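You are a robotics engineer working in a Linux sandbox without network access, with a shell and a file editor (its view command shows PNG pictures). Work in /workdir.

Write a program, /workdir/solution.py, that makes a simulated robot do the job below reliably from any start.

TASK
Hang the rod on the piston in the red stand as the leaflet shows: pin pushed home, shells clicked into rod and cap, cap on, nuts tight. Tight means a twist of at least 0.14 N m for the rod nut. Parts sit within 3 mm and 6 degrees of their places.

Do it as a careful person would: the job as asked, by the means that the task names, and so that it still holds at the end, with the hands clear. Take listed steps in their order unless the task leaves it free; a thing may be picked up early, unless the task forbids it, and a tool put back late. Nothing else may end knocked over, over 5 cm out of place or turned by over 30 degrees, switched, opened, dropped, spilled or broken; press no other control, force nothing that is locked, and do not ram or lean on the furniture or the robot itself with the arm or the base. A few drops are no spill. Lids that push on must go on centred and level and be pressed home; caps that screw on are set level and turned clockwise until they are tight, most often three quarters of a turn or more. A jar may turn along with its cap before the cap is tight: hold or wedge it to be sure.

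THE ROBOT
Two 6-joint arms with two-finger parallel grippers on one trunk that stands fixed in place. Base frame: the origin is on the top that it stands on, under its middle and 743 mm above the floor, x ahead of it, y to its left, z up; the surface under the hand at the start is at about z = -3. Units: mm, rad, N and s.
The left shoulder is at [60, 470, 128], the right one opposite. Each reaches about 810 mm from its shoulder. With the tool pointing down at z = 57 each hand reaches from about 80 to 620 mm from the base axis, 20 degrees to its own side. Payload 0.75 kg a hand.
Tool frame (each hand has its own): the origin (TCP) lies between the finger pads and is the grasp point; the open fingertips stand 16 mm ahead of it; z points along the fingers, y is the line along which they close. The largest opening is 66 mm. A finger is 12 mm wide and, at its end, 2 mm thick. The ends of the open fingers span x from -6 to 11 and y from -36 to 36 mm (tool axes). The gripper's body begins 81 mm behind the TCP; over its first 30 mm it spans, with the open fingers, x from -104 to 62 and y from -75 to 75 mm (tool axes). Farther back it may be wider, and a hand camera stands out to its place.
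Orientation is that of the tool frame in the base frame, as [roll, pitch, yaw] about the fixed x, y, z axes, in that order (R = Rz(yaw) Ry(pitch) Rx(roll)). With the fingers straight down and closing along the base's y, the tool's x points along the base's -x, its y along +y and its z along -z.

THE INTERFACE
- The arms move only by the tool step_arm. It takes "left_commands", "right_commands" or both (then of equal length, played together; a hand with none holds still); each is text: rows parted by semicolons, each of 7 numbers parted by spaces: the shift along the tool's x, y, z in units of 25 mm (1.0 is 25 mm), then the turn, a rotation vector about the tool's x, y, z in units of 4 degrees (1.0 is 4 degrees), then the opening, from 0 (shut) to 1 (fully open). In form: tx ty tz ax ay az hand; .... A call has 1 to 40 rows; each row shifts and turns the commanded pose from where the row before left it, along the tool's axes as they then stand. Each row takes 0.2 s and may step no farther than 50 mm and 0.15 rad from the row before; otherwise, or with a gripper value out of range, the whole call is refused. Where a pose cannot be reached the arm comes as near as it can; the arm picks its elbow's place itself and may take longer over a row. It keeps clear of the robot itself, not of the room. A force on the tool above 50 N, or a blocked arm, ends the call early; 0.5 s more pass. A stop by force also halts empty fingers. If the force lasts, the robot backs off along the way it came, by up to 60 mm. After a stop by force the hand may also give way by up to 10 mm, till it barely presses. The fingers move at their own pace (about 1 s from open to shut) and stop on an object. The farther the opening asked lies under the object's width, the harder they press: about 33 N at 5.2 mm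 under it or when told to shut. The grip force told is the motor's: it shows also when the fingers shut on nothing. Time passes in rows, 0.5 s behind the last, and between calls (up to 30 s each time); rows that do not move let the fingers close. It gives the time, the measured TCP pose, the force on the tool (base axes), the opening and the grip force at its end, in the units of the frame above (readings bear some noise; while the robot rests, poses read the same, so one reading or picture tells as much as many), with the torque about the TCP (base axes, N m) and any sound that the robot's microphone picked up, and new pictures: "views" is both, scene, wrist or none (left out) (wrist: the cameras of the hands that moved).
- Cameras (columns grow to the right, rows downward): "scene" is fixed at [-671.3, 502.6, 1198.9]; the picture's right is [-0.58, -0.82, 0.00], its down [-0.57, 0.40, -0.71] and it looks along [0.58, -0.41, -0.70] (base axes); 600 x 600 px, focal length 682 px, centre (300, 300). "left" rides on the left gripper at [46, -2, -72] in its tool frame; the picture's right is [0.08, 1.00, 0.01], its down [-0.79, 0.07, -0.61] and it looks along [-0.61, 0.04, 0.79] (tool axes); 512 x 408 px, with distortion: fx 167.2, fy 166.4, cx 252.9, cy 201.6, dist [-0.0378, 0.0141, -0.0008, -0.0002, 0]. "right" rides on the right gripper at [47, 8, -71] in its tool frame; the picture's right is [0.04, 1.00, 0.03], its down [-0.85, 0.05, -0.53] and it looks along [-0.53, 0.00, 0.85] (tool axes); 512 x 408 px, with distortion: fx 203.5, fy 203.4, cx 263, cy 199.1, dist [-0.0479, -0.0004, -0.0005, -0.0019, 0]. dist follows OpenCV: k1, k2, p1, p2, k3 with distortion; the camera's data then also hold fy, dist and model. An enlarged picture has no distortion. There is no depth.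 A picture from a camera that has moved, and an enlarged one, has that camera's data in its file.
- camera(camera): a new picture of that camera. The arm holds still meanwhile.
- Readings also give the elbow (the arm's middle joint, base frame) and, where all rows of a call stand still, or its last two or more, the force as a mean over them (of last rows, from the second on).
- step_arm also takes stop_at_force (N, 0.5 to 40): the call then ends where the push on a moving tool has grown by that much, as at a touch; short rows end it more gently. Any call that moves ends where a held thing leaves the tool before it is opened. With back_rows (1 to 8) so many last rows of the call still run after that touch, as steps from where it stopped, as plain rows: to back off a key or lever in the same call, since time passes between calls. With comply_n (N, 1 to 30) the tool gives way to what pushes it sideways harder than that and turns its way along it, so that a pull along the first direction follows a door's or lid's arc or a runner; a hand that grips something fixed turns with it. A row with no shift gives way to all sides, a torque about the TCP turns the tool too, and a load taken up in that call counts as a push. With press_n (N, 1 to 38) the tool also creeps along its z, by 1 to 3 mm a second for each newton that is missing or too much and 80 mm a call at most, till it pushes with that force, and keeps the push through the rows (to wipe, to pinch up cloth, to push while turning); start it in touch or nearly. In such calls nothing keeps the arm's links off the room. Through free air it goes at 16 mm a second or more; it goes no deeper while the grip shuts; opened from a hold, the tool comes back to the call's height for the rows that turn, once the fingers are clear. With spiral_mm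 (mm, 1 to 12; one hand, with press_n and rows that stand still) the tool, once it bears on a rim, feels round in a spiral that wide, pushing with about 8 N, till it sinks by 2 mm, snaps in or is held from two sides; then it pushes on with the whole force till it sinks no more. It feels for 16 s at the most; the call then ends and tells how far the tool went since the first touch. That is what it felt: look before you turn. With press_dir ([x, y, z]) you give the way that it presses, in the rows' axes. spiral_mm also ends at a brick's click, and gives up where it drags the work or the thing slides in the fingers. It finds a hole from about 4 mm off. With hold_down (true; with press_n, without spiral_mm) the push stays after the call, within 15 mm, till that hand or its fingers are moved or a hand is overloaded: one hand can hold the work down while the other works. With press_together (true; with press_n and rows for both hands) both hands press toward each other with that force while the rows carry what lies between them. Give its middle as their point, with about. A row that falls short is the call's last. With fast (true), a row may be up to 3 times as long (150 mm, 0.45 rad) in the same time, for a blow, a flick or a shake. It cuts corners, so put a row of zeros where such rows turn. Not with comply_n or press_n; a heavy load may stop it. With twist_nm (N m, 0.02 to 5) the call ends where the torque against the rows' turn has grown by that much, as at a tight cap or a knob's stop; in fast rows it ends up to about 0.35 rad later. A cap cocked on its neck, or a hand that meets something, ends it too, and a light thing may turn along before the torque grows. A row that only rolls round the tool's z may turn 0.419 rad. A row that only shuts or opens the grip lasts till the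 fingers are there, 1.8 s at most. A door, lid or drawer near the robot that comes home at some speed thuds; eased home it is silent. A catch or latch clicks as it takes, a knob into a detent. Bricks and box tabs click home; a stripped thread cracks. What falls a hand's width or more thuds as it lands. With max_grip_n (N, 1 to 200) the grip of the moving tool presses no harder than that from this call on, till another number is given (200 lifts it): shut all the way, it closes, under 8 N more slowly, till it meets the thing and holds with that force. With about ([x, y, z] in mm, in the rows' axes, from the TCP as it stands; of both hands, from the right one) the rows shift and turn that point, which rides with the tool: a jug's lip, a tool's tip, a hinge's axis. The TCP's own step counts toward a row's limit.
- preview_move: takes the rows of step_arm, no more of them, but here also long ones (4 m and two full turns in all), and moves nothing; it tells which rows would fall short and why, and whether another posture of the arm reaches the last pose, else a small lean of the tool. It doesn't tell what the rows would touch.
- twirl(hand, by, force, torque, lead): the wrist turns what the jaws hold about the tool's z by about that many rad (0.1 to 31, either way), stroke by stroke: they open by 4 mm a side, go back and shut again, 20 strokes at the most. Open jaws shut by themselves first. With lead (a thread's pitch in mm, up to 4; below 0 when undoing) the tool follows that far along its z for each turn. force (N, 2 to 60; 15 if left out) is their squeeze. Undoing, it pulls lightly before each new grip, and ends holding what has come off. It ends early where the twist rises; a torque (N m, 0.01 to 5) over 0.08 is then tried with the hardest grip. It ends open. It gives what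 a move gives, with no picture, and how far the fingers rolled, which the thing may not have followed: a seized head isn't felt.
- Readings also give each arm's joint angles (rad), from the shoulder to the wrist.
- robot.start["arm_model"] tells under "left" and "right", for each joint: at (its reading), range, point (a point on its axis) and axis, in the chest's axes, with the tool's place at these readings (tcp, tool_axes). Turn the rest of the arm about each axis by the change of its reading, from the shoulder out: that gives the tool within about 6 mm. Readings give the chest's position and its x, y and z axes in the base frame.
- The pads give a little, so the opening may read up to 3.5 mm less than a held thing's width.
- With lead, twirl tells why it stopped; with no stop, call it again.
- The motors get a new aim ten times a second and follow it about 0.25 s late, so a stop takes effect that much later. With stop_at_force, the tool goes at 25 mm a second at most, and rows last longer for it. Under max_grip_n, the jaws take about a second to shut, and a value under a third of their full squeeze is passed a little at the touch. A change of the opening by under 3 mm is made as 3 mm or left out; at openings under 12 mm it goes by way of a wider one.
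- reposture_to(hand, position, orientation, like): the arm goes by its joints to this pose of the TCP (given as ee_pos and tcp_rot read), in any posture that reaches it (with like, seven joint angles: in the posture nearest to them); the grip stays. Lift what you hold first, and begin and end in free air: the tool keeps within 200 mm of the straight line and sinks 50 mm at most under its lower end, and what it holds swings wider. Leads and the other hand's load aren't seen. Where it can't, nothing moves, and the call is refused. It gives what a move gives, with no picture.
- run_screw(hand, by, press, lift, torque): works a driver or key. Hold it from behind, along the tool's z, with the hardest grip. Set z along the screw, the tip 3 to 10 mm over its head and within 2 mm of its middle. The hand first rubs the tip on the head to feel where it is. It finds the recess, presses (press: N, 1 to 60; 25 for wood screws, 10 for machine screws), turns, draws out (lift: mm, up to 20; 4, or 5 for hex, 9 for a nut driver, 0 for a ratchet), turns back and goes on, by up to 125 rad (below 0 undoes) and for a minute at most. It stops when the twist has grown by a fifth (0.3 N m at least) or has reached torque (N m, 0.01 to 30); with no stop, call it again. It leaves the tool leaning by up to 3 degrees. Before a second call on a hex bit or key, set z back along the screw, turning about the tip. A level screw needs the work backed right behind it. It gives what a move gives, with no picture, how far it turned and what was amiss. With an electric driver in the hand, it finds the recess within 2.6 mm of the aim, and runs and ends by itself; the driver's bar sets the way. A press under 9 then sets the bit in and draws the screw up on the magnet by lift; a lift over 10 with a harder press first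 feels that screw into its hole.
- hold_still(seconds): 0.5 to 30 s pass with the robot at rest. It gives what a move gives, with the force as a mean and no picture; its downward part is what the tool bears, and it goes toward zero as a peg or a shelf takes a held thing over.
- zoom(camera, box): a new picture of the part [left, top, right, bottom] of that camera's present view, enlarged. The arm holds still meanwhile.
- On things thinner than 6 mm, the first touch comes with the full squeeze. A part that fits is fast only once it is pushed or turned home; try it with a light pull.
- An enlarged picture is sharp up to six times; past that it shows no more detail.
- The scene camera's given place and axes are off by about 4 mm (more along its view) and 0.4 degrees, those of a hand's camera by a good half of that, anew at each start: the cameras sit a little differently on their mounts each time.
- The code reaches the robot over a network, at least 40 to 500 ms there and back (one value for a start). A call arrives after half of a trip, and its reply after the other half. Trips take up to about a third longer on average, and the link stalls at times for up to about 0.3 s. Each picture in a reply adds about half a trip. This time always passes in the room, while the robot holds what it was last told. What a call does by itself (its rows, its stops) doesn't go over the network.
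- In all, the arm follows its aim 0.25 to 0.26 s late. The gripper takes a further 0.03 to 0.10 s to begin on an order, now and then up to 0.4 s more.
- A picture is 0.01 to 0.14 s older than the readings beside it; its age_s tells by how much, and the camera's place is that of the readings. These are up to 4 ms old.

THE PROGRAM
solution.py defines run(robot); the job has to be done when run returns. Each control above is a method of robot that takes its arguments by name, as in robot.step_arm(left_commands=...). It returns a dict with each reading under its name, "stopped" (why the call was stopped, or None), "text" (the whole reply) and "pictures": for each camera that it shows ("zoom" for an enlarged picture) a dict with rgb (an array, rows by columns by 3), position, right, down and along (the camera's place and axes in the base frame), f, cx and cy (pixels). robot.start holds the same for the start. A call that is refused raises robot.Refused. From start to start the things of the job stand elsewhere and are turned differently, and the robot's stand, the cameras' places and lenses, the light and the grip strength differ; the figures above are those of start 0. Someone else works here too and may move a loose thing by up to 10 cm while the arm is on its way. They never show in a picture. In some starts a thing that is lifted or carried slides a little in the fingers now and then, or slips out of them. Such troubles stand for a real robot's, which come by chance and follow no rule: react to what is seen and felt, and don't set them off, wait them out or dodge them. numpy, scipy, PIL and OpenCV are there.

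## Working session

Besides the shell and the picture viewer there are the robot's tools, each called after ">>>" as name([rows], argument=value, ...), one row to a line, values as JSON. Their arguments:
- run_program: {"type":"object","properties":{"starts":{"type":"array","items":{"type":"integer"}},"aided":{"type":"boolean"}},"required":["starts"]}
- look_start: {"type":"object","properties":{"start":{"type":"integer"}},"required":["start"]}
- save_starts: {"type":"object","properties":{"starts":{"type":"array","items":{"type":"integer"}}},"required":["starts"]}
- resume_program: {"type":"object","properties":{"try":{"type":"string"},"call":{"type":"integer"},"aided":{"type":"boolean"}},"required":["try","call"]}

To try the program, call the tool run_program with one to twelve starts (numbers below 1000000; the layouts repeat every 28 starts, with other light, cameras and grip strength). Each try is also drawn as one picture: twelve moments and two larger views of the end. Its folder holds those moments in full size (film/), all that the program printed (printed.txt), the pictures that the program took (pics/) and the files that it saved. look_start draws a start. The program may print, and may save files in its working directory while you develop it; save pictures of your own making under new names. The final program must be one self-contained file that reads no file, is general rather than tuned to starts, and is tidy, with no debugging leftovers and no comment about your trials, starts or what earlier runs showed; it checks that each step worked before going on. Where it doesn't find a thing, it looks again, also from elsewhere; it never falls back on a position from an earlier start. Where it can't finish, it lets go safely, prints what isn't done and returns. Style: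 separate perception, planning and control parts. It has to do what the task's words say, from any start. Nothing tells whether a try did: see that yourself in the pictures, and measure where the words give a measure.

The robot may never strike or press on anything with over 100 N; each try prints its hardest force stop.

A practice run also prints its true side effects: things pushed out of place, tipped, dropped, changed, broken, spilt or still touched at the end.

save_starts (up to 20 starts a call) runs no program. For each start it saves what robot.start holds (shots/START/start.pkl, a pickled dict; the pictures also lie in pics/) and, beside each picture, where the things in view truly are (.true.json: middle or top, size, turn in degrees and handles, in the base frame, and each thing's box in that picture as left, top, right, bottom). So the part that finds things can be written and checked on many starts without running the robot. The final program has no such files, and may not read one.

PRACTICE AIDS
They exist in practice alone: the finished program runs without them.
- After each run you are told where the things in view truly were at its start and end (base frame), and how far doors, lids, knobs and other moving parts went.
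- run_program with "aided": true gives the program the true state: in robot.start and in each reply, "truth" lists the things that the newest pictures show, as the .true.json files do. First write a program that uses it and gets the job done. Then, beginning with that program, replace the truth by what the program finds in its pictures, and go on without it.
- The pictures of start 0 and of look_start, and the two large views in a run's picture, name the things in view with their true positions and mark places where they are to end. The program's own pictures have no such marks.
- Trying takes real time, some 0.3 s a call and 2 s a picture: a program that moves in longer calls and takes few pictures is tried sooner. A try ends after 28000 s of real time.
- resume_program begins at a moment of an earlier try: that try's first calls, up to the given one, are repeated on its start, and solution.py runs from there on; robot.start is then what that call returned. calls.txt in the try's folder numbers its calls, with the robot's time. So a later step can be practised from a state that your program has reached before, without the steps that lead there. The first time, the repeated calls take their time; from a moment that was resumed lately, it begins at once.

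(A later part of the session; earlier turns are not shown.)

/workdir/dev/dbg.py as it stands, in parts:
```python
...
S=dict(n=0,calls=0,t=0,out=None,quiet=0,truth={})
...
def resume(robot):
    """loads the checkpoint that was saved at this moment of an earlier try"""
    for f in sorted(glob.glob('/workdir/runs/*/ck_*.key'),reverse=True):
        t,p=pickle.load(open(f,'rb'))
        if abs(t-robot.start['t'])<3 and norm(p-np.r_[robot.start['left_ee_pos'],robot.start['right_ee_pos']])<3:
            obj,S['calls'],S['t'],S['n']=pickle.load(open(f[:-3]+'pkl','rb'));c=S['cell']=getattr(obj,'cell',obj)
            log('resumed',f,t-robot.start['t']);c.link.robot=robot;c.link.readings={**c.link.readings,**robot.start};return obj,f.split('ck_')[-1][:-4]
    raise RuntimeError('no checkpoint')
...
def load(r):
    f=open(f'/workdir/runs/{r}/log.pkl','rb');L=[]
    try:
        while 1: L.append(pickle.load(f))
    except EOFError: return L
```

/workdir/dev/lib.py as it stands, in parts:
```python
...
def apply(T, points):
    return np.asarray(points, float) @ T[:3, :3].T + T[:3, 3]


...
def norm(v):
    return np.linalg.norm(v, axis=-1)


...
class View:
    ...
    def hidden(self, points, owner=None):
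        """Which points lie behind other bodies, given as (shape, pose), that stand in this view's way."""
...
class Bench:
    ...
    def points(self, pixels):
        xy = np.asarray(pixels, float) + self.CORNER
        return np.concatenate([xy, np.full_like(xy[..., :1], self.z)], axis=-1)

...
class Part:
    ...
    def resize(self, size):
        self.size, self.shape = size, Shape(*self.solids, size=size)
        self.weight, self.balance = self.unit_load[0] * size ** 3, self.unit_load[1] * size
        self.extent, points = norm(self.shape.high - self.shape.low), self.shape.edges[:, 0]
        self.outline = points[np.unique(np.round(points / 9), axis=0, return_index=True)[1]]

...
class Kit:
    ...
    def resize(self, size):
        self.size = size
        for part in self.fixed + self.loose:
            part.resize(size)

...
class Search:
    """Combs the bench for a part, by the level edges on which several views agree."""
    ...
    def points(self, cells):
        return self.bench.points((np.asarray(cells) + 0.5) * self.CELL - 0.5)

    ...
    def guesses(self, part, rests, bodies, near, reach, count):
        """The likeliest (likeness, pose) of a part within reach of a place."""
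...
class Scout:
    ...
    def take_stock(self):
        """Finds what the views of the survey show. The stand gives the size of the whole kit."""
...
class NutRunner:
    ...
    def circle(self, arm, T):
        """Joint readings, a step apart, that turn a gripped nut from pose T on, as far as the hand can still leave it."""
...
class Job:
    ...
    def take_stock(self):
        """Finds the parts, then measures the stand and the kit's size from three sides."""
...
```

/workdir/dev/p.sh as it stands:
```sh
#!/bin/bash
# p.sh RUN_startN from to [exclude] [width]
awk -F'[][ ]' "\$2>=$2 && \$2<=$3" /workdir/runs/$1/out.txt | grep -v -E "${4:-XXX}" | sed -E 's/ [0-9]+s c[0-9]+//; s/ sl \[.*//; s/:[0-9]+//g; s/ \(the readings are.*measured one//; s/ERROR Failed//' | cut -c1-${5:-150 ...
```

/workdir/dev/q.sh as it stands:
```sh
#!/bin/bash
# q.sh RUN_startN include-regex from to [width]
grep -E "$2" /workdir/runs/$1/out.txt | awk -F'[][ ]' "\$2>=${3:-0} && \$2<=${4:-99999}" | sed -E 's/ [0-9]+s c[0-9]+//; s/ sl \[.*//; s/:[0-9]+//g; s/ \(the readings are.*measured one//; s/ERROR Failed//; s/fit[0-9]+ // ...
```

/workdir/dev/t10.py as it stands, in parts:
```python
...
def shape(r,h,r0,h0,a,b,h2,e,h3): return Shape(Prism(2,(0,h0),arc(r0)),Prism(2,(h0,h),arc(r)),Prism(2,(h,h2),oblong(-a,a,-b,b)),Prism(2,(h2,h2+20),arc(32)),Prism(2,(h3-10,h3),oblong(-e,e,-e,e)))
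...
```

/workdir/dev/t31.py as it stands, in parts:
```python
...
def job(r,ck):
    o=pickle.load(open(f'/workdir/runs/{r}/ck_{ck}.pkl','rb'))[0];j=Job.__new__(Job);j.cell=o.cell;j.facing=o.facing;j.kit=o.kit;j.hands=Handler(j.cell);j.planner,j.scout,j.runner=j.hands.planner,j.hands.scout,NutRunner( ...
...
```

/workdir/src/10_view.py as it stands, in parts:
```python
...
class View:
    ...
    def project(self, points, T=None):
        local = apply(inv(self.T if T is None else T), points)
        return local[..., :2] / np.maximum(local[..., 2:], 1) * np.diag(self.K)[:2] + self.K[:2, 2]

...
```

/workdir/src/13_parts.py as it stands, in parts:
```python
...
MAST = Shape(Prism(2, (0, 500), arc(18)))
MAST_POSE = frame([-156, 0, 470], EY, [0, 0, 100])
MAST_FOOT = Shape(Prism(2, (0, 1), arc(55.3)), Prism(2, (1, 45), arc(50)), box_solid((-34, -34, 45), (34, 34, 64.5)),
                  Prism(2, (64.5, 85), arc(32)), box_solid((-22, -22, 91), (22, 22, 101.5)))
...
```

```bash
cd /workdir/dev; cat t23.py; grep -n "def tray_solids" -A5 ../src/13_parts.py; cat > /tmp/a.py <<'E'
from t31 import *
for r in sys.argv[1:]:
    j=job(r,0);S['cell']=j.cell
    f=Search.candidates
    def c(s,part,rests,bodies,*a,**k):
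        out=f(s,part,rests,bodies,*a,**k)
        if part.name in('tray','cradle'):
            print(r,part.name)
            for l,T in s.guesses(part,rests,bodies,(0,0),2000,12): print('   g %.2f'%l,T[:2,3].round(),round(np.arctan2(T[1,0],T[0,0])/DEG),end=';')
            print()
            for x in out: print('   f %.2f'%x.score,int(x.count),x.T[:3,3].round(),round(np.arctan2(x.T[1,0],x.T[0,0])/DEG),end=';')
            print()
        return out
    Search.candidates=c
    j.scout.take_stock()
    Search.candidates=f
E
PYTHONPATH=.:$PYTHONPATH python3 /tmp/a.py 058_start261 058_start245
```

```text
"""take_stock offline from ck_0 of runs: t23.py 034_start68 ..."""
from dbg import *
import tr
np.set_printoptions(precision=0)
R=[]
wrap_(Search,'candidates',lambda s,r,n,p,*a,**k:R.append((p,r)))
for n in sys.argv[1:]:
    c=pickle.load(open(f'/workdir/runs/{n}/ck_0.pkl','rb'))[0].cell;c.bench.redraw();tr.set_truth(c,c.truth,c.foot[:3,3]);K=c.kit;kit=c.kit=Kit();t=time.time();R.clear();Scout(c).take_stock();out=[]
    out.append('leaf %d/%.2f st %d'%(gap(kit.leaflet.T,K.leaflet.T)[0],kit.leaflet.size-K.leaflet.size,gap(kit.stand.T,K.stand.T)[0]))
    for p,F in R[2:]:
        tt=[q.middle() for q in K.loose+K.fixed+[K.leaflet] if q.name==p.name.replace('pin on its rest','pin') and q.T is not None];m=apply(F[0].T,p.shape.middle)
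        d=min([norm((m-x)[:2]) for x in tt],default=0)
        out.append('%s%d'%(p.name[:2],F[0].score*100)+('(%dmm)'%d if d>6 else '')+('!' if p.T is None else ''))
    print(n[-3:],'%.0fs'%(time.time()-t),'k%+.3f'%(kit.size-K.size),*out,flush=True)
81:def tray_solids():
82-    return [box_solid((-19.9, -48.2, 0), (19.9, 48.2, 2.7))] + both_sides(lambda s: [
83-        box_solid((-11.6, 24.2 * s, 2.7), (11.6, 38 * s, 13.1)), box_solid((-11.6, 38.8 * s, 2.7), (11.6, 45.6 * s, 18.8))])
84-
85-
86-def cradle_solids():
058_start261 cradle
   g 0.53 [  84. -252.] 177;   g 0.36 [  84. -214.] 3;   g 0.34 [222. 578.] 87;   g 0.33 [  82. -288.] 177;   g 0.33 [272. 576.] 84;   g 0.33 [  86. -168.] 0;   g 0.32 [ 590. -184.] 6;   g 0.32 [ 578. -298.] 177;   g 0.32 [314. 572.] 84;   g 0.31 [ 580. -220.] 177;   g 0.31 [ 576. -340.] 177;   g 0.31 [350. 568.] 84;
   f 0.47 2697 [  84. -251.   -2.] 177;   f 0.23 2601 [  86. -212.   -2.] -3;   f 0.24 1593 [224. 590.  -2.] 87;   f 0.24 2194 [277. 588.  -3.] 87;   f 0.25 2364 [  82. -289.   -2.] 177;
058_start261 tray
   g 0.29 [ 196. -208.] 176;   g 0.29 [158. 306.] 88;   g 0.29 [  92. -240.] 0;   g 0.27 [ 168. -200.] 149;   g 0.27 [  50. -274.] 176;   g 0.27 [ 566. -390.] 176;   g 0.27 [256. 596.] 88;   g 0.27 [ 576. -190.] 176;   g 0.27 [  88. -266.] 0;   g 0.26 [130. 306.] 88;   g 0.26 [ 578. -156.] 176;   g 0.26 [190. 110.] 0;
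   f 0.18 1820 [ 196. -206.   -3.] 176;   f 0.19 1813 [  49. -272.   -2.] 177;   f 0.17 1762 [156. 307.  -2.] 88;   f 0.11 2127 [ 168. -199.   -2.] 150;   f 0.13 2223 [  93. -239.   -1.] -3;
058_start245 cradle
   g 0.46 [250. 548.] 93;   g 0.44 [ 108. -306.] 3;   g 0.43 [300. 552.] 93;   g 0.41 [332. 554.] 93;   g 0.39 [366. 556.] 93;   g 0.37 [398. 558.] 93;   g 0.36 [ 610. -282.] 174;   g 0.36 [ 64. 250.] 90;   g 0.35 [ 606. -214.] 177;   g 0.34 [ 618. -376.] 174;   g 0.34 [ 620. -416.] 174;   g 0.38 [218. 546.] 93;
   f 0.26 2338 [248. 557.  -8.] 94;   f 0.24 2348 [300. 560.  -9.] 94;   f 0.26 1134 [366. 565.  -8.] 94;   f 0.24 1745 [334. 563.  -8.] 94;   f 0.42 2106 [ 108. -306.   -7.] 4;
058_start245 tray
   g 0.54 [ 214. -248.] 5;   g 0.35 [ 218. -272.] 5;   g 0.34 [110. 256.] 97;   g 0.30 [ 212. -224.] 5;   g 0.30 [ 136. -318.] 0;   g 0.30 [ 86. 254.] 92;   g 0.28 [  56. -342.] 88;   g 0.28 [ 134. -278.] 0;   g 0.27 [ 146. -344.] 88;   g 0.27 [290. 568.] 97;   g 0.30 [218. 564.] 97;   g 0.29 [244. 562.] 97;
   f 0.40 1775 [ 215. -248.   -7.] 4;   f 0.19 1785 [ 217. -273.   -7.] 5;   f 0.18 1489 [111. 258.  -7.] 94;   f 0.21 1474 [ 213. -227.   -7.] 4;   f 0.25 1750 [218. 563.  -9.] 94;
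```

```bash
cd /workdir/dev; grep -n "def buried" -A12 ../src/*.py; grep -n "ARM_BASE" ../src/*.py; cat > /tmp/a.py <<'E'
from t31 import *
ims=[]
for r in sys.argv[1:]:
    j=job(r,0);S['cell']=j.cell
    f=Search.candidates
    def c(s,part,rests,bodies,*a,**k):
        out=f(s,part,rests,bodies,*a,**k)
        if part.name in('tray',):
            x=out[0];print(r,j.kit.size,x.score)
            y=Fit(part.shape,x.views,x.T,[1,1,1,.01,.01,.02,.04],.5);print(y.score,y.size)
            row=[]
            for e in x.searches[:5]:
                v=x.views[e.index];lo=np.maximum(e.uv.min(0)-8,0).astype(int);hi=(e.uv.max(0)+8).astype(int);s_=250/max(hi-lo)
                im=cv2.resize(np.ascontiguousarray(v.rgb[lo[1]:hi[1],lo[0]:hi[0]]),None,fx=s_,fy=s_,interpolation=cv2.INTER_CUBIC)
                for (u,w),o in zip((e.uv-lo+.5)*s_-.5,e.found/np.maximum(e.length,1e-3)): cv2.circle(im,(int(u),int(w)),0,(0,255,0) if o>.4 else (255,0,255))
                z=np.zeros((252,252,3),np.uint8);z[:im.shape[0],:im.shape[1]]=im;row.append(z)
            ims.append(np.hstack(row))
        return out
    Search.candidates=c
    j.scout.take_stock()
    Search.candidates=f
cv2.imwrite('/workdir/view/m.png',np.vstack(ims)[...,::-1])
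E
PYTHONPATH=.:$PYTHONPATH python3 /tmp/a.py 058_start261 058_start245
```

```text
../src/13_parts.py:191:def buried(shape, T, bodies, share=0.03):
../src/13_parts.py-192-    """Whether more than a share of a body at pose T reaches into other bodies, which are given as (shape, pose)."""
../src/13_parts.py-193-    points, inside = apply(T, shape.edges[::3, 0]), 0
../src/13_parts.py-194-    for other, place in bodies:
../src/13_parts.py-195-        local = apply(inv(place), points)
../src/13_parts.py-196-        local = local[np.all((other.low < local) & (local < other.high), axis=1)]
../src/13_parts.py-197-        inside += len(local) and other.holds(local).sum()
../src/13_parts.py-198-    return inside > share * len(points)
../src/13_parts.py-199-
../src/13_parts.py-200-
../src/13_parts.py-201-def measure(part, views, T, spread, slack, pivot=None):
../src/13_parts.py-202-    """Fits a part near pose T, or farther off if that suits it clearly better. A part that does not show is lost."""
../src/13_parts.py-203-    fit = Fit(part.shape, views, T, spread, slack, pivot)
../src/13_parts.py:112:ARM_BASE = Shape(box_solid((-200, -100, -20), (100, 100, 60)))
../src/33_scout.py:13:                + [(ARM_BASE, shift([*arm.kin.shoulder[:2], 0])) for arm in cell.arms])
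058_start261 1.0450511460652179 0.17596851823135956
0.17956126795627064 0.9970027892834346
058_start245 0.941822560205777 0.39676513945738745
0.3958537797732476 0.9920240710744577
```

View /workdir/view/m.png

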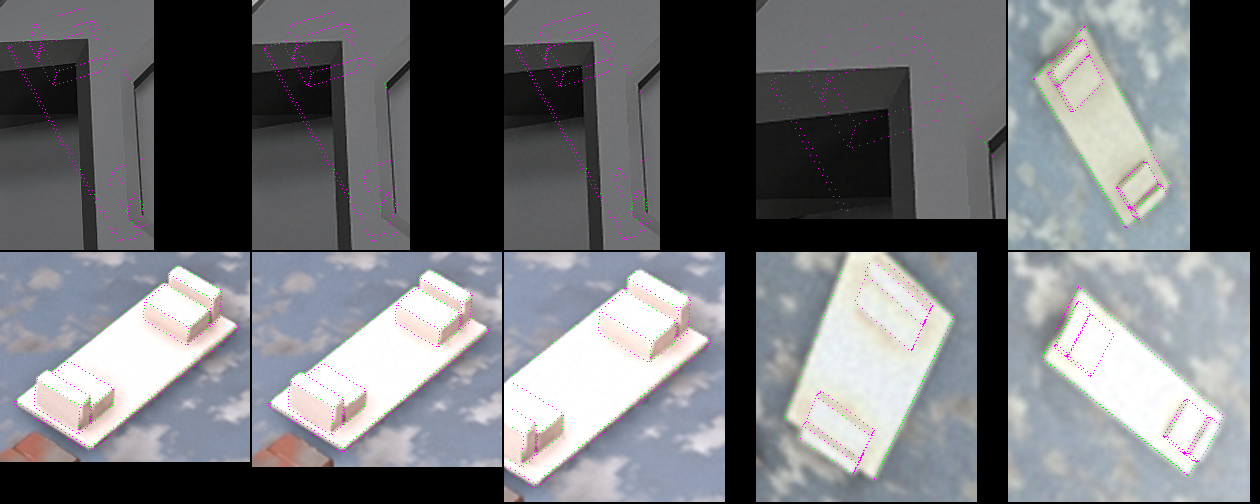

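```bash
cd /workdir/dev; sed -n 100,135p ../src/13_parts.py; grep -n "def robot_blocks" -A16 ../src/22_space.py; grep -n "def hidden" -A12 ../src/10_view.py; cat > /tmp/a.py <<'E'
from t31 import *
ims=[]
for r in sys.argv[1:]:
    j=job(r,0);c=j.cell;v=c.scene;im=cv2.resize(v.rgb,None,fx=1,fy=1)
    for sh,T in((MAST,c.foot@MAST_POSE),(MAST_FOOT,c.foot)):
        for u,w in v.project(apply(T,sh.edges[:,0])): cv2.circle(im,(int(u),int(w)),0,(0,255,0))
    print(r,v.T[:3,3],c.foot[:3,3]);ims.append(im)
cv2.imwrite('/workdir/view/m.png',np.hstack(ims)[...,::-1])
E
PYTHONPATH=.:$PYTHONPATH python3 /tmp/a.py 058_start261 058_start253
```

```text
    return Hull([(x, side * (width / 2 + y), z) for x, z, inner, outer in outline
                 for y in (inner - margin / 2, outer + margin)])


TIP = np.array([3.45, 0, 15.35])
FINGERS = {side: Shape(finger_solid(side, margin=0.8),
                       Hull([(x, side * y, z) for x, z in ((-19, -28), (19, -28), (29, -44), (29, -75), (-28, -75),
                                                           (-28, -50)) for y in (4.5, 27)])) for side in (-1, 1)}
PALM = Shape(box_solid((-20, -77, -102), (20, 77, -73)), box_solid((-116, -23, -140), (13, 23, -94)),
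             box_solid((-35, -35, -220), (35, 35, -133)))
HAND_CAMERA = Shape(box_solid((-10, -10, -20), (10, 30, -1)))
LINK = Shape(box_solid((-32, -32, -30), (32, 32, 330)))
ARM_BASE = Shape(box_solid((-200, -100, -20), (100, 100, 60)))
MAST = Shape(Prism(2, (0, 500), arc(18)))
MAST_POSE = frame([-156, 0, 470], EY, [0, 0, 100])
MAST_FOOT = Shape(Prism(2, (0, 1), arc(55.3)), Prism(2, (1, 45), arc(50)), box_solid((-34, -34, 45), (34, 34, 64.5)),
                  Prism(2, (64.5, 85), arc(32)), box_solid((-22, -22, 91), (22, 22, 101.5)))


class Part:
    """A thing on the bench and where it was last known to be."""

    def __init__(self, name, solids, weight=0., balance=(0, 0, 0), twins=(), rests=()):
        self.name, self.solids = name, solids
        self.twins = [np.eye(4), *twins]  # turns after which it looks the same
        self.rests = list(rests) or [np.eye(4)]  # the ways in which it can lie, the most usual first
        self.unit_load = weight, np.array(balance, float)
        self.T, self.base, self.seat = None, None, None
        self.origins = []  # the poses from which it has been picked up
        self.lost = True  # it has to be looked for before it can be used
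        self.resize(1.)

    def resize(self, size):
        self.size, self.shape = size, Shape(*self.solids, size=size)
        self.weight, self.balance = self.unit_load[0] * size ** 3, self.unit_load[1] * size
        self.extent, points = norm(self.shape.high - self.shape.low), self.shape.edges[:, 0]
17:def robot_blocks(foot, shoulders):
18-    """The mast, whose foot has the given pose, and the arms' bases."""
19-    blocks = [block(foot, (0, 0, -20), (0, 0, 45), 50), block(foot, (-29, -29, 0), (29, 29, 65), 5),
20-              block(foot, (0, 0, 0), (0, 0, 102), 32), block(foot @ MAST_POSE, (0, 0, 0), (0, 0, 800), 18)]
21-    for x, y, _ in shoulders:
22-        at = shift([x, y, 0])
23-        blocks += [block(at, (-20, -7, 0), (12, 7, 84), 98), block(at, (0, 0, 0), (0, 0, 97), 92),
24-                   block(at, (0, 0, 0), (0, 0, 160), 55), block(at, (-200, -105, -20), (105, 105, 12))]
25-    return blocks
26-
27-
28-def block_distances(blocks, balls):
29-    """Clearance between each ball (x, y, z, radius) and each block."""
30-    frames = blocks[:, :12].reshape(-1, 4)
31-    d = np.abs(balls[:, :3] @ frames[:, :3].T + frames[:, 3]).reshape(len(balls), -1, 3) - blocks[:, 12:15]
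32-
33-    def join(a, b):
72:    def hidden(self, points, owner=None):
73-        """Which points lie behind other bodies, given as (shape, pose), that stand in this view's way."""
74-        hidden = np.zeros(len(points), bool)
75-        eye = self.T[:3, 3]
76-        sight = unit(points - eye)
77-        for shape, T in self.blockers:
78-            near = norm(np.cross(sight, apply(T, shape.middle) - eye)) < norm(shape.high - shape.middle)
79-            if shape is not owner and near.any():
80-                hidden[near] |= shape.blocks(apply(inv(T), points[near]), apply(inv(T), eye))
81-        return hidden
82-
83-
84-def blur(image, sigma):
058_start261 [-179.45 -576.51  754.5 ] [-2.1  -0.72  0.61]
058_start253 [746.34 743.26 649.55] [5.15 1.53 0.35]
```

View /workdir/view/m.png

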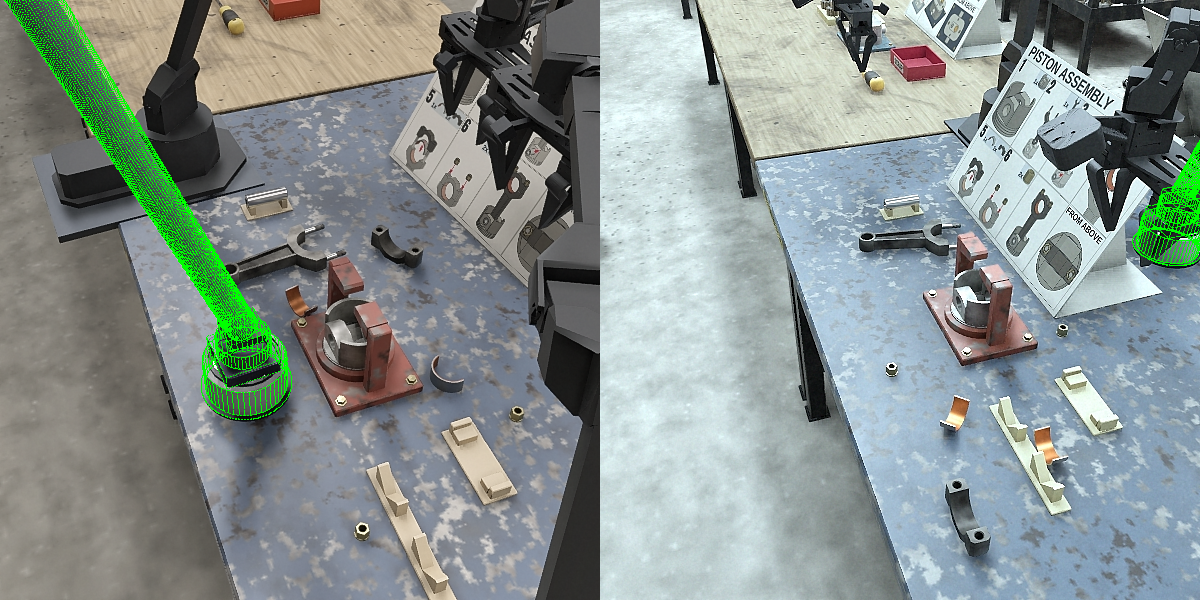

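```bash
cd /workdir/dev; cat ../src/20_kinematics.py | sed -n 1,84p; cat > /tmp/a.py <<'E'
from t31 import *
L=load('058_start253')
last=None
for n,c,k,r in L:
    for t in r.get('truth') or []:
        if t['name']=='lead chart' and (last is None or norm(np.subtract(t['centre'],last))>3): last=t['centre'];print(c,r['t'],t)
    p=r.get('right_ee_pos')
    if p is not None and p[1]<-600 and n!='zoom' and n!='camera': print('   ',c,n,p,r['right_joint angles'])
E
PYTHONPATH=.:$PYTHONPATH python3 /tmp/a.py | cut -c1-220 | head -40
```

```text
# ======================================================================================
# PLANNING
# ======================================================================================

class Kinematics:
    """One arm as its motors know it. The left arm's angles are mirrored to match the right's."""

    FLANGE = np.array([[0, 0, 1], [0, 1, 0], [-1, 0, 0.]])

    def __init__(self, hand, start):
        model = start['arm_model'][hand]
        points = np.array(model['point'])
        self.hand = hand
        self.sign = np.array([-1, 1, 1, -1, 1, -1.]) if hand == 'left' else np.ones(6)
        self.shoulder = points[1] + start['chest position']
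        upper = points[3] - points[1]
        self.upper = norm(upper)
        self.fore = norm(points[5] - points[3])
        self.reach = norm(model['tcp'] - points[5])
        heading = rot(2, model['at'][0] * self.sign[0])[:, 0]
        self.crank = np.arctan2(upper @ heading, upper[2]) - model['at'][1]
        self.low, self.high = np.delete(model['range'], 2, axis=0).T
        self.low[2] = self.crank + 0.15  # the elbow is never to be quite straight

    def chain(self, q):
        """The tool's pose, and a point on each joint's axis with that axis."""
        R1 = rot(2, q[0])
        elbow = self.shoulder + R1 @ rot(1, q[1] + self.crank)[:, 2] * self.upper
        R3 = R1 @ rot(1, q[1] + q[2] - np.pi / 2)
        wrist = elbow + R3[:, 0] * self.fore
        R4 = R3 @ rot(0, q[3])
        R5 = R4 @ rot(1, q[4])
        T = pose(R5 @ rot(0, q[5]) @ self.FLANGE, wrist + R5[:, 0] * self.reach)
        points = np.array([self.shoulder, self.shoulder, elbow, wrist, wrist, wrist])
        return T, points, np.array([EZ, R1[:, 1], R1[:, 1], R3[:, 0], R4[:, 1], R5[:, 0]])

    def fk(self, q):
        return self.chain(q)[0]

    def jacobian(self, q, point=(0, 0, 0)):
        T, points, axes = self.chain(q)
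        return np.vstack([np.cross(axes, apply(T, point) - points).T, axes.T])

    def gravity(self, q, weight=0.):
        """Rough torques (N m) of the arm's own weight, and of a weight in the fingers."""
        T, points, axes = self.chain(q)
        links = ((0.79, points[1] + (points[2] - points[1]) * 0.87, 2),
                 (0.73, points[2] + (points[3] - points[2]) * 0.62, 3),
                 (0.95, points[3] + T[:3, 2] * 85 - T[:3, 0] * 8, 6), (weight / 9.81, T[:3, 3], 6))
        torque = np.zeros(6)
        for mass, centre, n in links:
            lever = (centre - points[:n]) * mass * 9.81e-3
            torque[:n] += lever[:, 0] * axes[:n, 1] - lever[:, 1] * axes[:n, 0]
        return torque

    def ik(self, T, bend=1):
        """Joint angles for a tool pose, with the wrist bent down (1) or up (-1); None when too far."""
        w = T[:3, 3] - self.reach * T[:3, 2] - self.shoulder
        a, b, d = self.upper, self.fore, norm(w)
        if not 60 < d < a + b - 0.5:
            return None
        q1 = np.arctan2(w[1], w[0])
        q2 = (np.arctan2(np.hypot(w[0], w[1]), w[2]) - self.crank
              - np.arccos((a * a + d * d - b * b) / (2 * a * d)))
        q3 = np.arccos((d * d - a * a - b * b) / (2 * a * b)) + self.crank
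        M = bend * (rot(2, q1) @ rot(1, q2 + q3 - np.pi / 2)).T @ T[:3, :3] @ self.FLANGE.T
        return np.array([q1, q2, q3, np.arctan2(M[1, 0], -M[2, 0]),
                         bend * np.arccos(np.clip(bend * M[0, 0], -1, 1)), np.arctan2(M[0, 1], M[0, 2])])

    def within_limits(self, q, margin=0.05):
        return q is not None and bool(np.all((q > self.low + margin) & (q < self.high - margin)))

    def read(self, reply):
        """Joint angles from a reply; the finer position reading sharpens the rounded angles."""
        q = np.delete(reply[self.hand + '_joint angles'], 2) * self.sign
        T, F = self.read_pose(reply), self.fk(q)
        error = np.r_[T[:3, 3] - F[:3, 3], untwist(pose(T[:3, :3] @ F[:3, :3].T))[3:]]
        weight = np.repeat([0.012, 1], 3)
        A = np.vstack([self.jacobian(q) * weight[:, None], np.eye(6)])
        return q + np.linalg.lstsq(A, np.r_[error * weight, np.zeros(6)], rcond=None)[0]

    def read_pose(self, reply):
        R = Rotation.from_euler('xyz', reply[self.hand + '_tcp_rot']).as_matrix()
        return pose(R, reply[self.hand + '_ee_pos'])
56 124.1 {'name': 'lead chart', 'centre': [-229.0, -221.0, 124.0], 'size': [408.0, 187.0, 258.0], 'yaw': -91.0, 'tilt': 0, 'foot_top_z': [-5.0, 253.0]}
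1039 1638.7 {'name': 'lead chart', 'centre': [-205.0, -251.0, 124.0], 'size': [408.0, 187.0, 258.0], 'yaw': -98.0, 'tilt': 0, 'foot_top_z': [-5.0, 253.0]}
1079 1709.5 {'name': 'lead chart', 'centre': [-258.0, -273.0, 124.0], 'size': [408.0, 187.0, 258.0], 'yaw': -112.0, 'tilt': 0, 'foot_top_z': [-5.0, 253.0]}
```

```bash
cd /workdir; dev/q.sh 058_start253 "travel" 960 1080 100; dev/p.sh 058_start253 678 722 XXX 110; cat src/22_space.py | sed -n 40,211p
```

```text
[961] travel left [-2.08 0.1 1.99 0.78 1.11 2.53] [-15. 83. 121.]
[965] travel right [ 1.8 -0.18 2.01 -0.37 0.92 -1.42] [ 30. -91. 179.]
[975] travel left [-2.41 0.53 1.6 0.79 1.53 -1.35] [-143. 101. 73.]
[987] travel left [-0.71 -0.24 2.35 -0.03 1.69 -0.56] [154. 383. 119.]
[991] travel left [-1.98 -0.31 2.38 0.04 1.68 0.39] [ 21. 354. 122.]
[996] travel left [-1.63 0.18 2.2 -0.16 1.68 -2.15] [ 22. 304. 72.]
[1007] travel right [ 0.14 -0.05 1.94 -0.15 0.97 0.69] [ 449. -441. 148.]
[1012] travel right [ 0.59 0.13 1.89 -0.69 1.22 -2.17] [ 430. -364. 123.]
[1015] travel right [-0.12 -0.16 2. 0.24 1. -0.91] [ 428. -473. 174.]
[1018] travel right [-0.17 0.42 1.29 0.24 1.65 2.35] [ 498. -497. 148.]
[1031] travel right [ 2.17 0.13 1.9 -0.44 1.61 -0.94] [ -30. -192. 120.]
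[1035] travel right [ 2.53 -0.34 2.44 -0.66 1.35 -0.96] [ -17. -277. 117.]
[1039] travel left [-2.13 0.7 1.38 1.27 1.23 -0.19] [-80. -81. 90.]
[1055] travel right [ 0.08 0.09 1.81 0.03 1.68 -1.64] [ 346. -436. 141.]
[1059] travel right [ 0.61 -0.59 2.38 -0.36 1.33 1.71] [ 248. -415. 157.]
[1063] travel right [ 0.51 -0.08 2.01 -0.23 1.57 -2.25] [ 299. -384. 142.]
[1067] travel right [-1.15 -0.49 2.54 0.53 1.5 0.54] [ 206. -535. 127.]
[680] fit152 sight nut sc 0.41 [145, 117, 117] [ 0.07 0.06 0.08 -0.13 -1.17 -6.92]
[680] fit153 sight nut sc 0.42 [146, 117, 117] [ 0.07 0.07 0.18 -0.2 -1.36 -7.14]
[680] fit154 sight nut sc 0.41 [146, 116, 117] [ 0.02 0. 0.03 -0.05 -0.14 0.22]
[680] fit155 sight nut sc 0.42 [145, 116, 117] [ 0.09 0.06 0.22 -0.25 -1.45 -7.22]
[680] fit156 sight nut sc 0.41 [146, 116, 117] [-0.01 0.01 0.02 -0.02 -0.11 0.4 ]
[684] fit157 sight nut sc 0.04 [135, 117, 117] [ 0.17 -0.05 0.29 0.05 -0.18 1.71]
[684] fit158 sight nut sc 0.04 [135, 116, 116] [2.12 1.39 0.5 0.16 0.12 3.45]
[684] fit159 sight nut sc 0.04 [135, 116, 117] [ 0.16 0.36 0.14 -0.04 0.13 -2.1 ]
[684] fit160 sight nut sc 0.04 [134, 122, 116] [ 2.92 2.53 0.61 2.87 0.73 -3.09]
[684] fit161 sight nut sc 0.04 [132, 124, 116] [ 0.02 0.09 0. 0.1 0.25 -0.43]
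[684] ('the nut is not where it should be') measure < sight < approach < pick < acquire < fetch < present < st
[684]    TRUTH rod[-1 -2 78] y0 t1 pin[0 0 2] y-90 t90 cap[  0  -4 149] y0 t179 shell[  0  -4 145] y0 t179 she
[687] travel left [-0.58 0.09 1.86 -0.16 0.63 2.7 ] [447. 190. 148.]
[693] travel left [-0.74 0.18 1.62 0.24 0.93 -1.21] [449. 165. 170.]
[696] travel left [-0.17 0.6 1.19 -0.75 1.42 -1.68] [545. 251. 125.]
[700] travel right [ 0.78 0.62 1.11 0.37 0.82 -2.65] [483. 9. 140.]
[705] fit162 test nut sc 0.35 [124, 134, 111] [-0.02 0.01 -0.66 -6.74 -0.85 7.77]
[705] fit163 test nut sc 0.35 [123, 132, 111] [-0.1 0.03 -0.12 -0.1 -1.64 -0.65]
[708] fit164 test nut sc 0.14 [106, 116, 62] [ 0.45 2.69 -0.21 0.64 -0.93 1.24]
[708] fit165 test nut sc 0.14 [109, 117, 64] [ 1.5 -0.06 0.05 0.19 -0.17 -1.44]
[711] fit166 test nut sc 0.20 [106, 106, 18] [-0.45 -1.4 -0.73 -3.41 -5.75 0.29]
[711] fit167 test nut sc 0.19 [106, 107, 25] [-0.32 -0.14 -0.07 0.24 -0.19 -0.23]
[714] fit168 test nut sc 0.29 [106, 129] [ 0.45 -0.69 -1.12 -9.45 -5.05 -0.96]
[714] fit169 test nut sc 0.28 [106, 132] [ 0.24 -0.08 0.01 -0.14 -0.1 -0.43]
[717] fit170 test nut sc 0.05 [135, 116] [-0.04 0.79 0.45 -2.09 -1.59 -2.09]
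[717] fit171 test nut sc 0.06 [138, 116] [ 0.19 0.14 -0.03 -0.4 -1.86 0.16]
[719] travel left [-0.59 0.03 1.91 0.08 0.78 1.06] [431. 236. 140.]



def placed(T, balls):
    return np.column_stack([apply(T, balls[:, :3]), balls[:, 3]])


def finger_balls(width):
    """Points on the fingers' edges, in the tool's frame."""
    z = np.array([15.35, 8, 0, -9, -19, -30, -42, -55])
    xs = [np.interp(z, [-50, -34, 15.35], x) for x in ([-27, -20.5, -1.6], [0, 0, 3.5], [28.5, 19, 8.5])]
    inner, outer = 0.1 * (15.35 - z), np.interp(z, [-55, -33, 15.35], [27.5, 24, 1.5])
    lines = [(xs[0], inner), (xs[2], inner)] + [(x, outer) for x in xs]
    return np.vstack([np.column_stack([x, side * (width / 2 + y), z, (15.35 - z) / 25])
                      for side in (-1, 1) for x, y in lines])


def hand_balls(seat):
    """The gripper's rail, motor, camera bracket and camera, in the tool's frame."""
    return np.array([(x, y, -88, 20) for x in (-8, 8) for y in np.linspace(-64, 64, 7)]
                    + [(x, y, -99, 16) for x in (-26, 20) for y in (-35, 0, 35)]
                    + [(-22, 0, -115, 31), (0, 0, -118, 30), (-55, 0, -122, 23)]
                    + [(x, y, z, 23) for x, z in ((-78, -121), (-100, -112)) for y in (-9, 9)]
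                    + [(*apply(seat, [0, 0, -11]), 16)])


def link_balls(points, T):
    """The wrist, the forearm and the upper arm."""
    shoulder, elbow, wrist = points[1:4]
    runs = ((wrist + T[:3, 2] * 50, wrist, [42] * 3), (wrist * 0.85 + elbow * 0.15, elbow, [38, 38, 32, 32, 32, 36, 50]),
            (elbow * 0.85 + shoulder * 0.15, elbow * 0.4 + shoulder * 0.6, [40] * 4))
    return np.vstack([np.column_stack([np.linspace(a, b, len(radii)), radii]) for a, b, radii in runs])


class Space:
    """What one arm has to keep clear of.

    Only the fingers and the load may come up to the blocks that are there to be touched.
    """

    SWEEP = np.array([520, 520, 420, 220, 220, 120])  # mm that the hand moves per rad of each joint
    SHOULDER_TORQUE = 11.2  # N m that the shoulder lifts with ease
    GUARD = (2, 14, 4.5)  # mm that the robot keeps between its body and the hand, the forearm and the fingers

    def __init__(self, arm, blocks, touched, balls):
        self.cal, self.kin, self.shunned = arm.cal, arm.kin, arm.shunned
        self.blocks, self.hard, self.balls = np.array(blocks + touched), len(blocks), balls
        self.guarded = np.array(robot_blocks(np.eye(4), [self.kin.shoulder]))
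        self.hand, self.fingers, self.tips, self.weight = hand_balls(arm.cal.seat()), None, None, 0.

    def gripping(self, width, load=(), weight=0.):
        """This space for fingers at some width, with the points of a load in the tool's frame and its weight."""
        space = copy.copy(self)
        space.fingers, space.weight = finger_balls(width), weight
        space.tips = np.vstack([space.fingers, np.pad(np.reshape(load, (-1, 3)), ((0, 0), (0, 1)))])
        return space

    def body(self, q, true=True):
        """Balls that cover the hand, the links, and the fingers with their load; if not true, as the robot has them."""
        T, points = self.cal.chain(q) if true else self.kin.chain(q)[:2]
        links, tips = (link_balls(points, T), self.tips) if true else (link_balls(points, T)[:-4], self.fingers)
        return placed(T, self.hand), links, placed(T, tips)

    def clearances(self, q):
        """The room that the arm has to things, to the other arm, to the robot's body and to itself.

        The robot guards its own body by the uncorrected readings.
        """
        hand, links, tips = self.body(q)
        guarded = np.vstack([balls + [0, 0, 0, more] for balls, more in zip(self.body(q, False), self.GUARD)])
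        return np.array([block_distances(self.blocks, np.vstack([hand, links[:-2]])).min(),
                         block_distances(self.blocks[:self.hard], tips).min(),
                         ball_clearance(np.vstack([hand, links, tips]), self.balls),
                         3 * block_distances(self.guarded, guarded).min(),
                         3 * (ball_clearance(np.vstack([hand, tips]), links[3:]) - 10)])

    def clearance(self, q):
        return self.clearances(q).min()

    def strain(self, q):
        """Cost of a posture: near the joints' ends, with a straight wrist, stretched out, heavy or unlucky before."""
        room = np.minimum(q - self.kin.low, self.kin.high - q)
        return (np.sum(np.maximum(1 - room / 0.25, 0)) * 2 + np.interp(abs(q[4]), [0.2, 0.25, 0.45], [99, 3, 0])
                + max(0.9 - q[2], 0) * 3 + 0.15 * abs(q[3]) + 0.05 * abs(q[5]) + 0.2 * (q[4] < 0)
                + 6 * max(abs(self.kin.gravity(q, 1.3 * self.weight)[1]) - self.SHOULDER_TORQUE, 0)
                + sum(3 * np.exp(-norm(q - bad) / 0.4) for bad in self.shunned))

    def least_strain(self, T):
        postures = (self.kin.ik(T, bend) for bend in (1, -1))
        return min((self.strain(q) for q in postures if self.kin.within_limits(q)), default=np.inf)

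    def rate(self, poses):
        """Cost of passing through some tool poses in one posture, and the joints at the first."""
        best = np.inf, None
        for bend in (1, -1):
            joints = list(itertools.takewhile(lambda q: q is not None, (self.cal.reading(T, bend) for T in poses)))
            if len(joints) < len(poses) or np.abs(np.diff(joints, axis=0)).max(initial=0) > 0.8:
                continue
            cost = max(self.strain(q) for q in joints)
            if cost < best[0]:
                room = min(self.clearance(q) for q in joints)
                cost += 6 * np.exp(-room / 5) + 0.5 * np.exp(-room / 25) + 5 * max(-room, 0)
                if room > -4 and cost < best[0]:
                    best = cost, joints[0]
        return best

    def route(self, start, goal):
        """Corners of a clear path through joint space, with ample room if there is such a path."""
        try:
            return self.route_with(start, goal, 22)
        except Failed:
            return self.route_with(start, goal, 10)

    def route_with(self, start, goal, margin):
        """Corners of a path that leaves so many mm of room; it needs less close to its ends."""
        ends = [(q, self.clearances(q) - 3) for q in (start, goal)]

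        def reach(a, b):
            """The farthest clear point on the way from a to b."""
            length, done, last = max(norm((b - a) * self.SWEEP), 1e-6), 0., a
            while True:
                q = b if done >= length else a + (b - a) * done / length
                needed = np.minimum(*[room + 0.1 * norm((q - end) * self.SWEEP) for end, room in ends])
                spare = np.min(self.clearances(q) - np.minimum(needed, margin))
                if spare < 0:
                    return last
                if q is b:
                    return b
                done, last = done + max(spare, 7), q if abs(q[4]) > 0.2 else last

        route, ahead = [start], self.connect(start, goal, reach)
        while len(ahead) > 1:
            skip = next(i for i in range(len(ahead) - 1, 0, -1) if i == 1 or reach(ahead[0], ahead[i]) is ahead[i])
            ahead = ahead[skip:]
            route.append(ahead[0])
        return route

    def connect(self, start, goal, reach):
        """Grows a tree of clear moves from each end until the two meet."""
        if reach(start, goal) is goal:
            return [start, goal]
        random = np.random.default_rng(len(self.shunned))
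        trees = [[start]], [[goal]]
        for attempt in range(240):
            near, far = trees[attempt % 2], trees[1 - attempt % 2]
            if attempt < 6:
                end = near[0][0]
                aim = self.cal.reading(shift(EZ * 50 * (1 + attempt // 2)) @ self.cal.tool(end), np.sign(end[4]))
            else:
                aim = start + (goal - start) * random.random() - np.array([0, 0.5, 0.1, 0, 0, 0]) * random.random()
                aim = aim + random.standard_normal(6) * (0.1 + attempt / 200)
            if not self.kin.within_limits(aim, 0.1) or abs(aim[4]) < 0.2:
                continue
            grown = []
            for tree in (near, far):
                branch = min(tree, key=lambda path: norm((path[-1] - aim) * self.SWEEP))
                aim = reach(branch[-1], aim)
                grown.append(branch + [aim])
                tree.append(grown[-1])
            if grown[0][-1] is grown[1][-1]:
                path = grown[0] + grown[1][-2::-1]
                return path if path[0] is start else path[::-1]
        raise Failed(f'the {self.kin.hand} arm finds no clear way')


def eased(route):
    """Rows of joint angles along a route, slow at each corner."""
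    rows = []
    for a, b in zip(route, route[1:]):
        count = int(max(norm((b - a) * Space.SWEEP) / 34, np.abs(b - a).max() / 0.1)) + 2
        t = np.linspace(0, 1, count + 1)[1:]
        rows += list(a + np.outer(0.35 * t + 0.65 * (1 - np.cos(np.pi * t)) / 2, b - a))
    return rows
```

```bash
cd /workdir/dev; cat > /tmp/a.py <<'E'
from t31 import *
import glob
ims=[]
for r,ck in (('058_start261',0),):
    j=job(r,ck);c=j.cell
    for v in c.bench.views[:6]:
        if len(ims)>=3: break
        if not v.hidden(c.bench.points(np.array([[300,400.]])).reshape(1,3)+0).any() or 1:
            im=(255*(v.rgb/255.)**.7).astype(np.uint8)
            for sh,T in v.blockers:
                P=apply(T,sh.edges[:,0]);P=P[(P-v.T[:3,3])@v.T[:3,2]>20]
                if len(P):
                  for u,w in v.project(P): cv2.circle(im,(int(u),int(w)),1,(0,255,0))
            ims.append(cv2.resize(im,(400,400)))
    L=load(r);c.link.readings=L[0][3];v=c.scene;im=(255*(v.rgb/255.)**.7).astype(np.uint8)
    row=[]
    for f in sorted(glob.glob(f'/workdir/runs/{r}/film/*.png'))[:3]:
        t=float(f.split('_')[-1][:-5]);e=min(L,key=lambda e:abs(e[3].get('t',1e9)-t));print(f,e[1],e[3]['t'])
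        x=cv2.imread(f)[...,::-1];print(x.shape);row.append(cv2.resize(x,(400,400)))
cv2.imwrite('/workdir/view/m.png',np.vstack([np.hstack(ims),np.hstack(row)])[...,::-1])
E
PYTHONPATH=.:$PYTHONPATH python3 /tmp/a.py
```

```text
/workdir/runs/058_start261/film/00_0s.png 0 0.0
(400, 640, 3)
/workdir/runs/058_start261/film/01_92s.png 42 91.7
(400, 640, 3)
/workdir/runs/058_start261/film/02_208s.png 67 208.0
(400, 640, 3)
```

View /workdir/view/m.png

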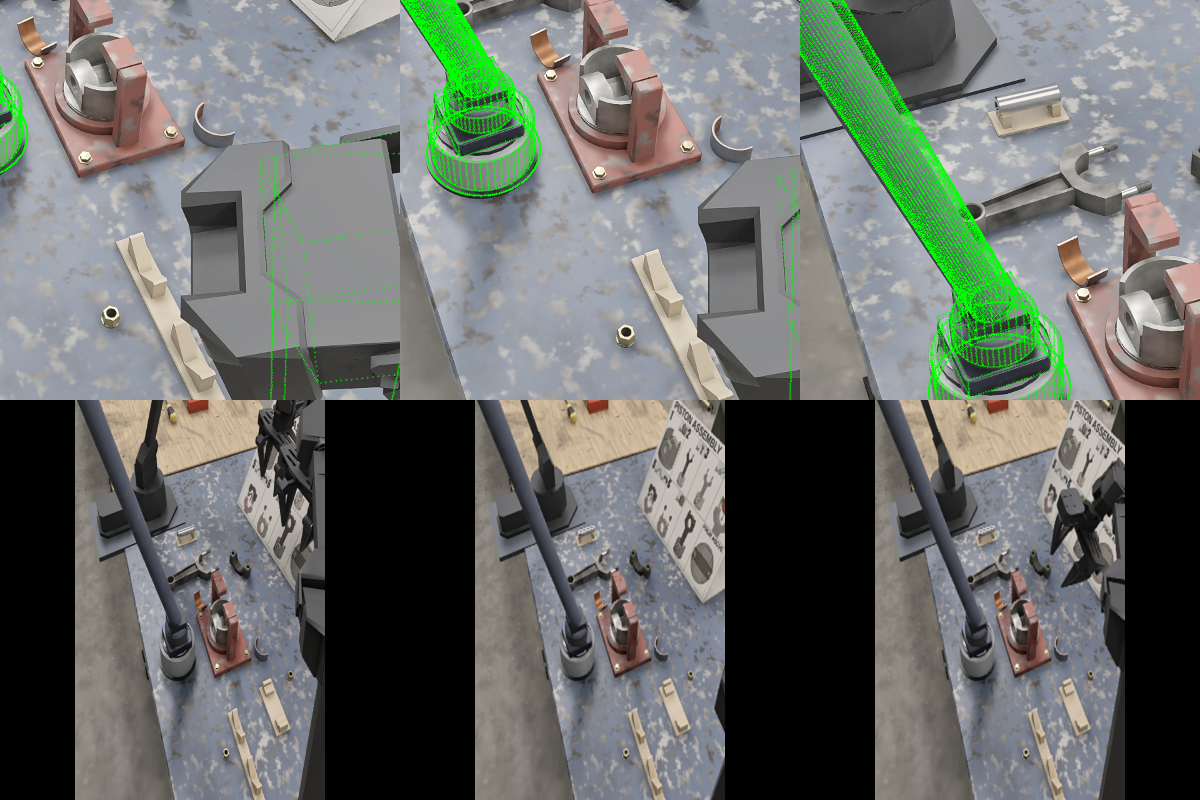

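```bash
cd /workdir; sed -n 135,213p src/13_parts.py; grep -n "^class Bench" -A22 src/10_view.py; sed -n 1,16p src/22_space.py; grep -n "confirm\|make_sure\|\.comb(" src/*.py
```

```text
        self.extent, points = norm(self.shape.high - self.shape.low), self.shape.edges[:, 0]
        self.outline = points[np.unique(np.round(points / 9), axis=0, return_index=True)[1]]

    def corners(self):
        return apply(self.T, self.shape.corners)

    def middle(self):
        return apply(self.T, self.shape.middle)

    def lying(self, rest, height=0.):
        """Its pose when it lies in one of its ways, with its middle over the origin."""
        x, y, _ = apply(rest, self.shape.middle)
        return shift([-x, -y, height - apply(rest, self.shape.edges[:, 0])[:, 2].min()]) @ rest

    def ways(self, count=None):
        """Its poses in the most usual ways to lie, on the bench and on a plate or a rest."""
        return [self.lying(rest, height) for rest in self.rests[:count] for height in (0, PLATE_HEIGHT * self.size)]

    def leanings(self):
        """Its poses when it leans on something, at all the tilts that differ by some mm."""
        ups = unit(np.random.default_rng(0).standard_normal((3000, 3)))
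        heights = np.array([ups @ apply(twin, self.outline - self.shape.middle).T for twin in self.twins])
        distances, poses = np.where(np.ptp(heights[0], axis=1) < 125, np.inf, 0), []
        while distances.max() > 2 + self.extent / 70:
            farthest = distances.argmax()
            poses.append(self.lying(inv(frame(ups[farthest], EY))))
            distances = np.minimum(distances, np.std(heights - heights[0, farthest], axis=2).min(0))
        return poses

    def offset(self, T):
        """Its shift and turn from pose T, in the axes of that pose."""
        return min((untwist(inv(T) @ self.T @ twin) for twin in self.twins), key=lambda x: norm(x[3:]))

    def found(self, T, base=None):
        """Notes its pose, and the part with which it moves from now on, if any."""
        self.T, self.lost, self.base, self.seat = T, False, base, base and inv(base.T) @ T


def lying_spread(T, length, angle):
    """The doubt in a pose, along its own axes, for a thing that can only have slid over the bench."""
    upright = np.abs(T[2, :3]) > 0.7
    return np.r_[np.where(upright, 0.5, length), np.where(upright, angle, 0.02)]


def merit(part, fit):
    """How far a fit can be believed. Many things have the edges of a shell, so its lining has to be copper, too."""
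    if part.name != 'shell':
        return fit.score
    lining, copper = part.size * np.array([(x, *point) for x in (-6, 0, 6) for point in arc(20.3, -165, -15)]), []
    for view in fit.views:
        points = apply(fit.T, lining[~part.shape.blocks(lining, apply(inv(fit.T), view.T[:3, 3]))])
        pixels = view.project(points[~view.hidden(points, part.shape)]).round().astype(int)
        copper += [view.rgb[row, column, 0] > 1.5 * view.rgb[row, column, 2] for column, row in pixels[view.holds(pixels)]]
    return fit.score * (0.72 if len(copper) < 8 else 0.85 if np.mean(copper) > 0.2 else 0.4)


def buried(shape, T, bodies, share=0.03):
    """Whether more than a share of a body at pose T reaches into other bodies, which are given as (shape, pose)."""
    points, inside = apply(T, shape.edges[::3, 0]), 0
    for other, place in bodies:
        local = apply(inv(place), points)
        local = local[np.all((other.low < local) & (local < other.high), axis=1)]
        inside += len(local) and other.holds(local).sum()
    return inside > share * len(points)


def measure(part, views, T, spread, slack, pivot=None):
    """Fits a part near pose T, or farther off if that suits it clearly better. A part that does not show is lost."""
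    fit = Fit(part.shape, views, T, spread, slack, pivot)
    for factor in (2, 4):
        if fit.score < SURE:
            wider = Fit(part.shape, views, T, factor * np.array(spread), slack, pivot)
            wider = Fit(part.shape, views, wider.T, spread, slack, pivot)
            fit = wider if wider.score > fit.score + 0.03 else fit
    if merit(part, fit) < CLEAR:
        part.lost = True
        raise Failed(f'the {part.name} is not where it should be')
    return fit

122:class Bench:
123-    """A map of the chipped paint on the bench top, 1 mm a pixel, on which cameras find themselves."""
124-
125-    CORNER = np.array([-100., -620.])
126-    SIZE = (760, 1240)
127-
128-    def __init__(self):
129-        self.z = -5.  # a first guess, until the map is tied to the arms
130-        self.views = []
131-        self.speckle, self.bare = None, None
132-
133-    def points(self, pixels):
134-        xy = np.asarray(pixels, float) + self.CORNER
135-        return np.concatenate([xy, np.full_like(xy[..., :1], self.z)], axis=-1)
136-
137-    def flatten(self, view, image, height=0., T=None):
138-        """An image of the view as seen from straight above, exact at a height over the bench."""
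139-        plane = np.array([[1, 0, self.CORNER[0]], [0, 1, self.CORNER[1]], [0, 0, self.z + height], [0, 0, 1]])
140-        H = view.K @ inv(view.T if T is None else T)[:3] @ plane
141-        return cv2.warpPerspective(image, H, self.SIZE, flags=cv2.INTER_LINEAR | cv2.WARP_INVERSE_MAP)
142-
143-    def coarseness(self, view, points):
144-        """How many mm of the bench one pixel of the view covers at these points."""
def block(T, low, high, radius=0.):
    """A box at pose T, widened by a radius round its own z."""
    middle = (np.array(low) + high) / 2
    return np.r_[inv(T @ shift(middle))[:3].ravel(), high - middle, radius]


def part_blocks(part):
    if part.name != 'leaflet':
        return [block(part.T, *box) for box in part.shape.boxes]
    (top, half, height), depth = part.shape.boxes[0, 1], part.shape.high[0]
    sheet = part.T @ turn(1, np.arctan2(top, height))
    return [block(sheet, (-4, -half - 4, 0), (12, half + 4, np.hypot(top, height) + 4)),
            block(part.T, (top / 2, -half, 0), (depth, half, height / 2)),
            block(part.T, (top * 0.8, -half, 0), (depth, half, height * 0.8)), block(part.T, *part.shape.boxes[1])]


src/33_scout.py:78:    def confirm(self, part, T):
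src/33_scout.py:107:                    fit = self.confirm(part, T)
src/33_scout.py:113:    def make_sure(self, part, *hints):
src/33_scout.py:121:            fits = self.comb(part, place) + [self.confirm(part, T) for T in guesses]
src/36_job.py:142:        self.scout.make_sure(piston)
src/36_job.py:165:        self.scout.make_sure(piston)
src/36_job.py:166:        self.scout.make_sure(rod, kit.bore())
src/36_job.py:212:        self.scout.make_sure(piston)
src/36_job.py:213:        self.scout.make_sure(pin, self.pin_goal().path[-1], kit.bore())
src/36_job.py:259:        self.scout.make_sure(parts[index], goals[index].path[-1])
src/36_job.py:274:            self.scout.make_sure(part)
src/36_job.py:351:        self.scout.make_sure(rod)
src/36_job.py:352:        self.scout.make_sure(cap, rod.T @ seat)
src/36_job.py:373:        self.scout.make_sure(rod)
src/36_job.py:398:            self.scout.make_sure(part)
```

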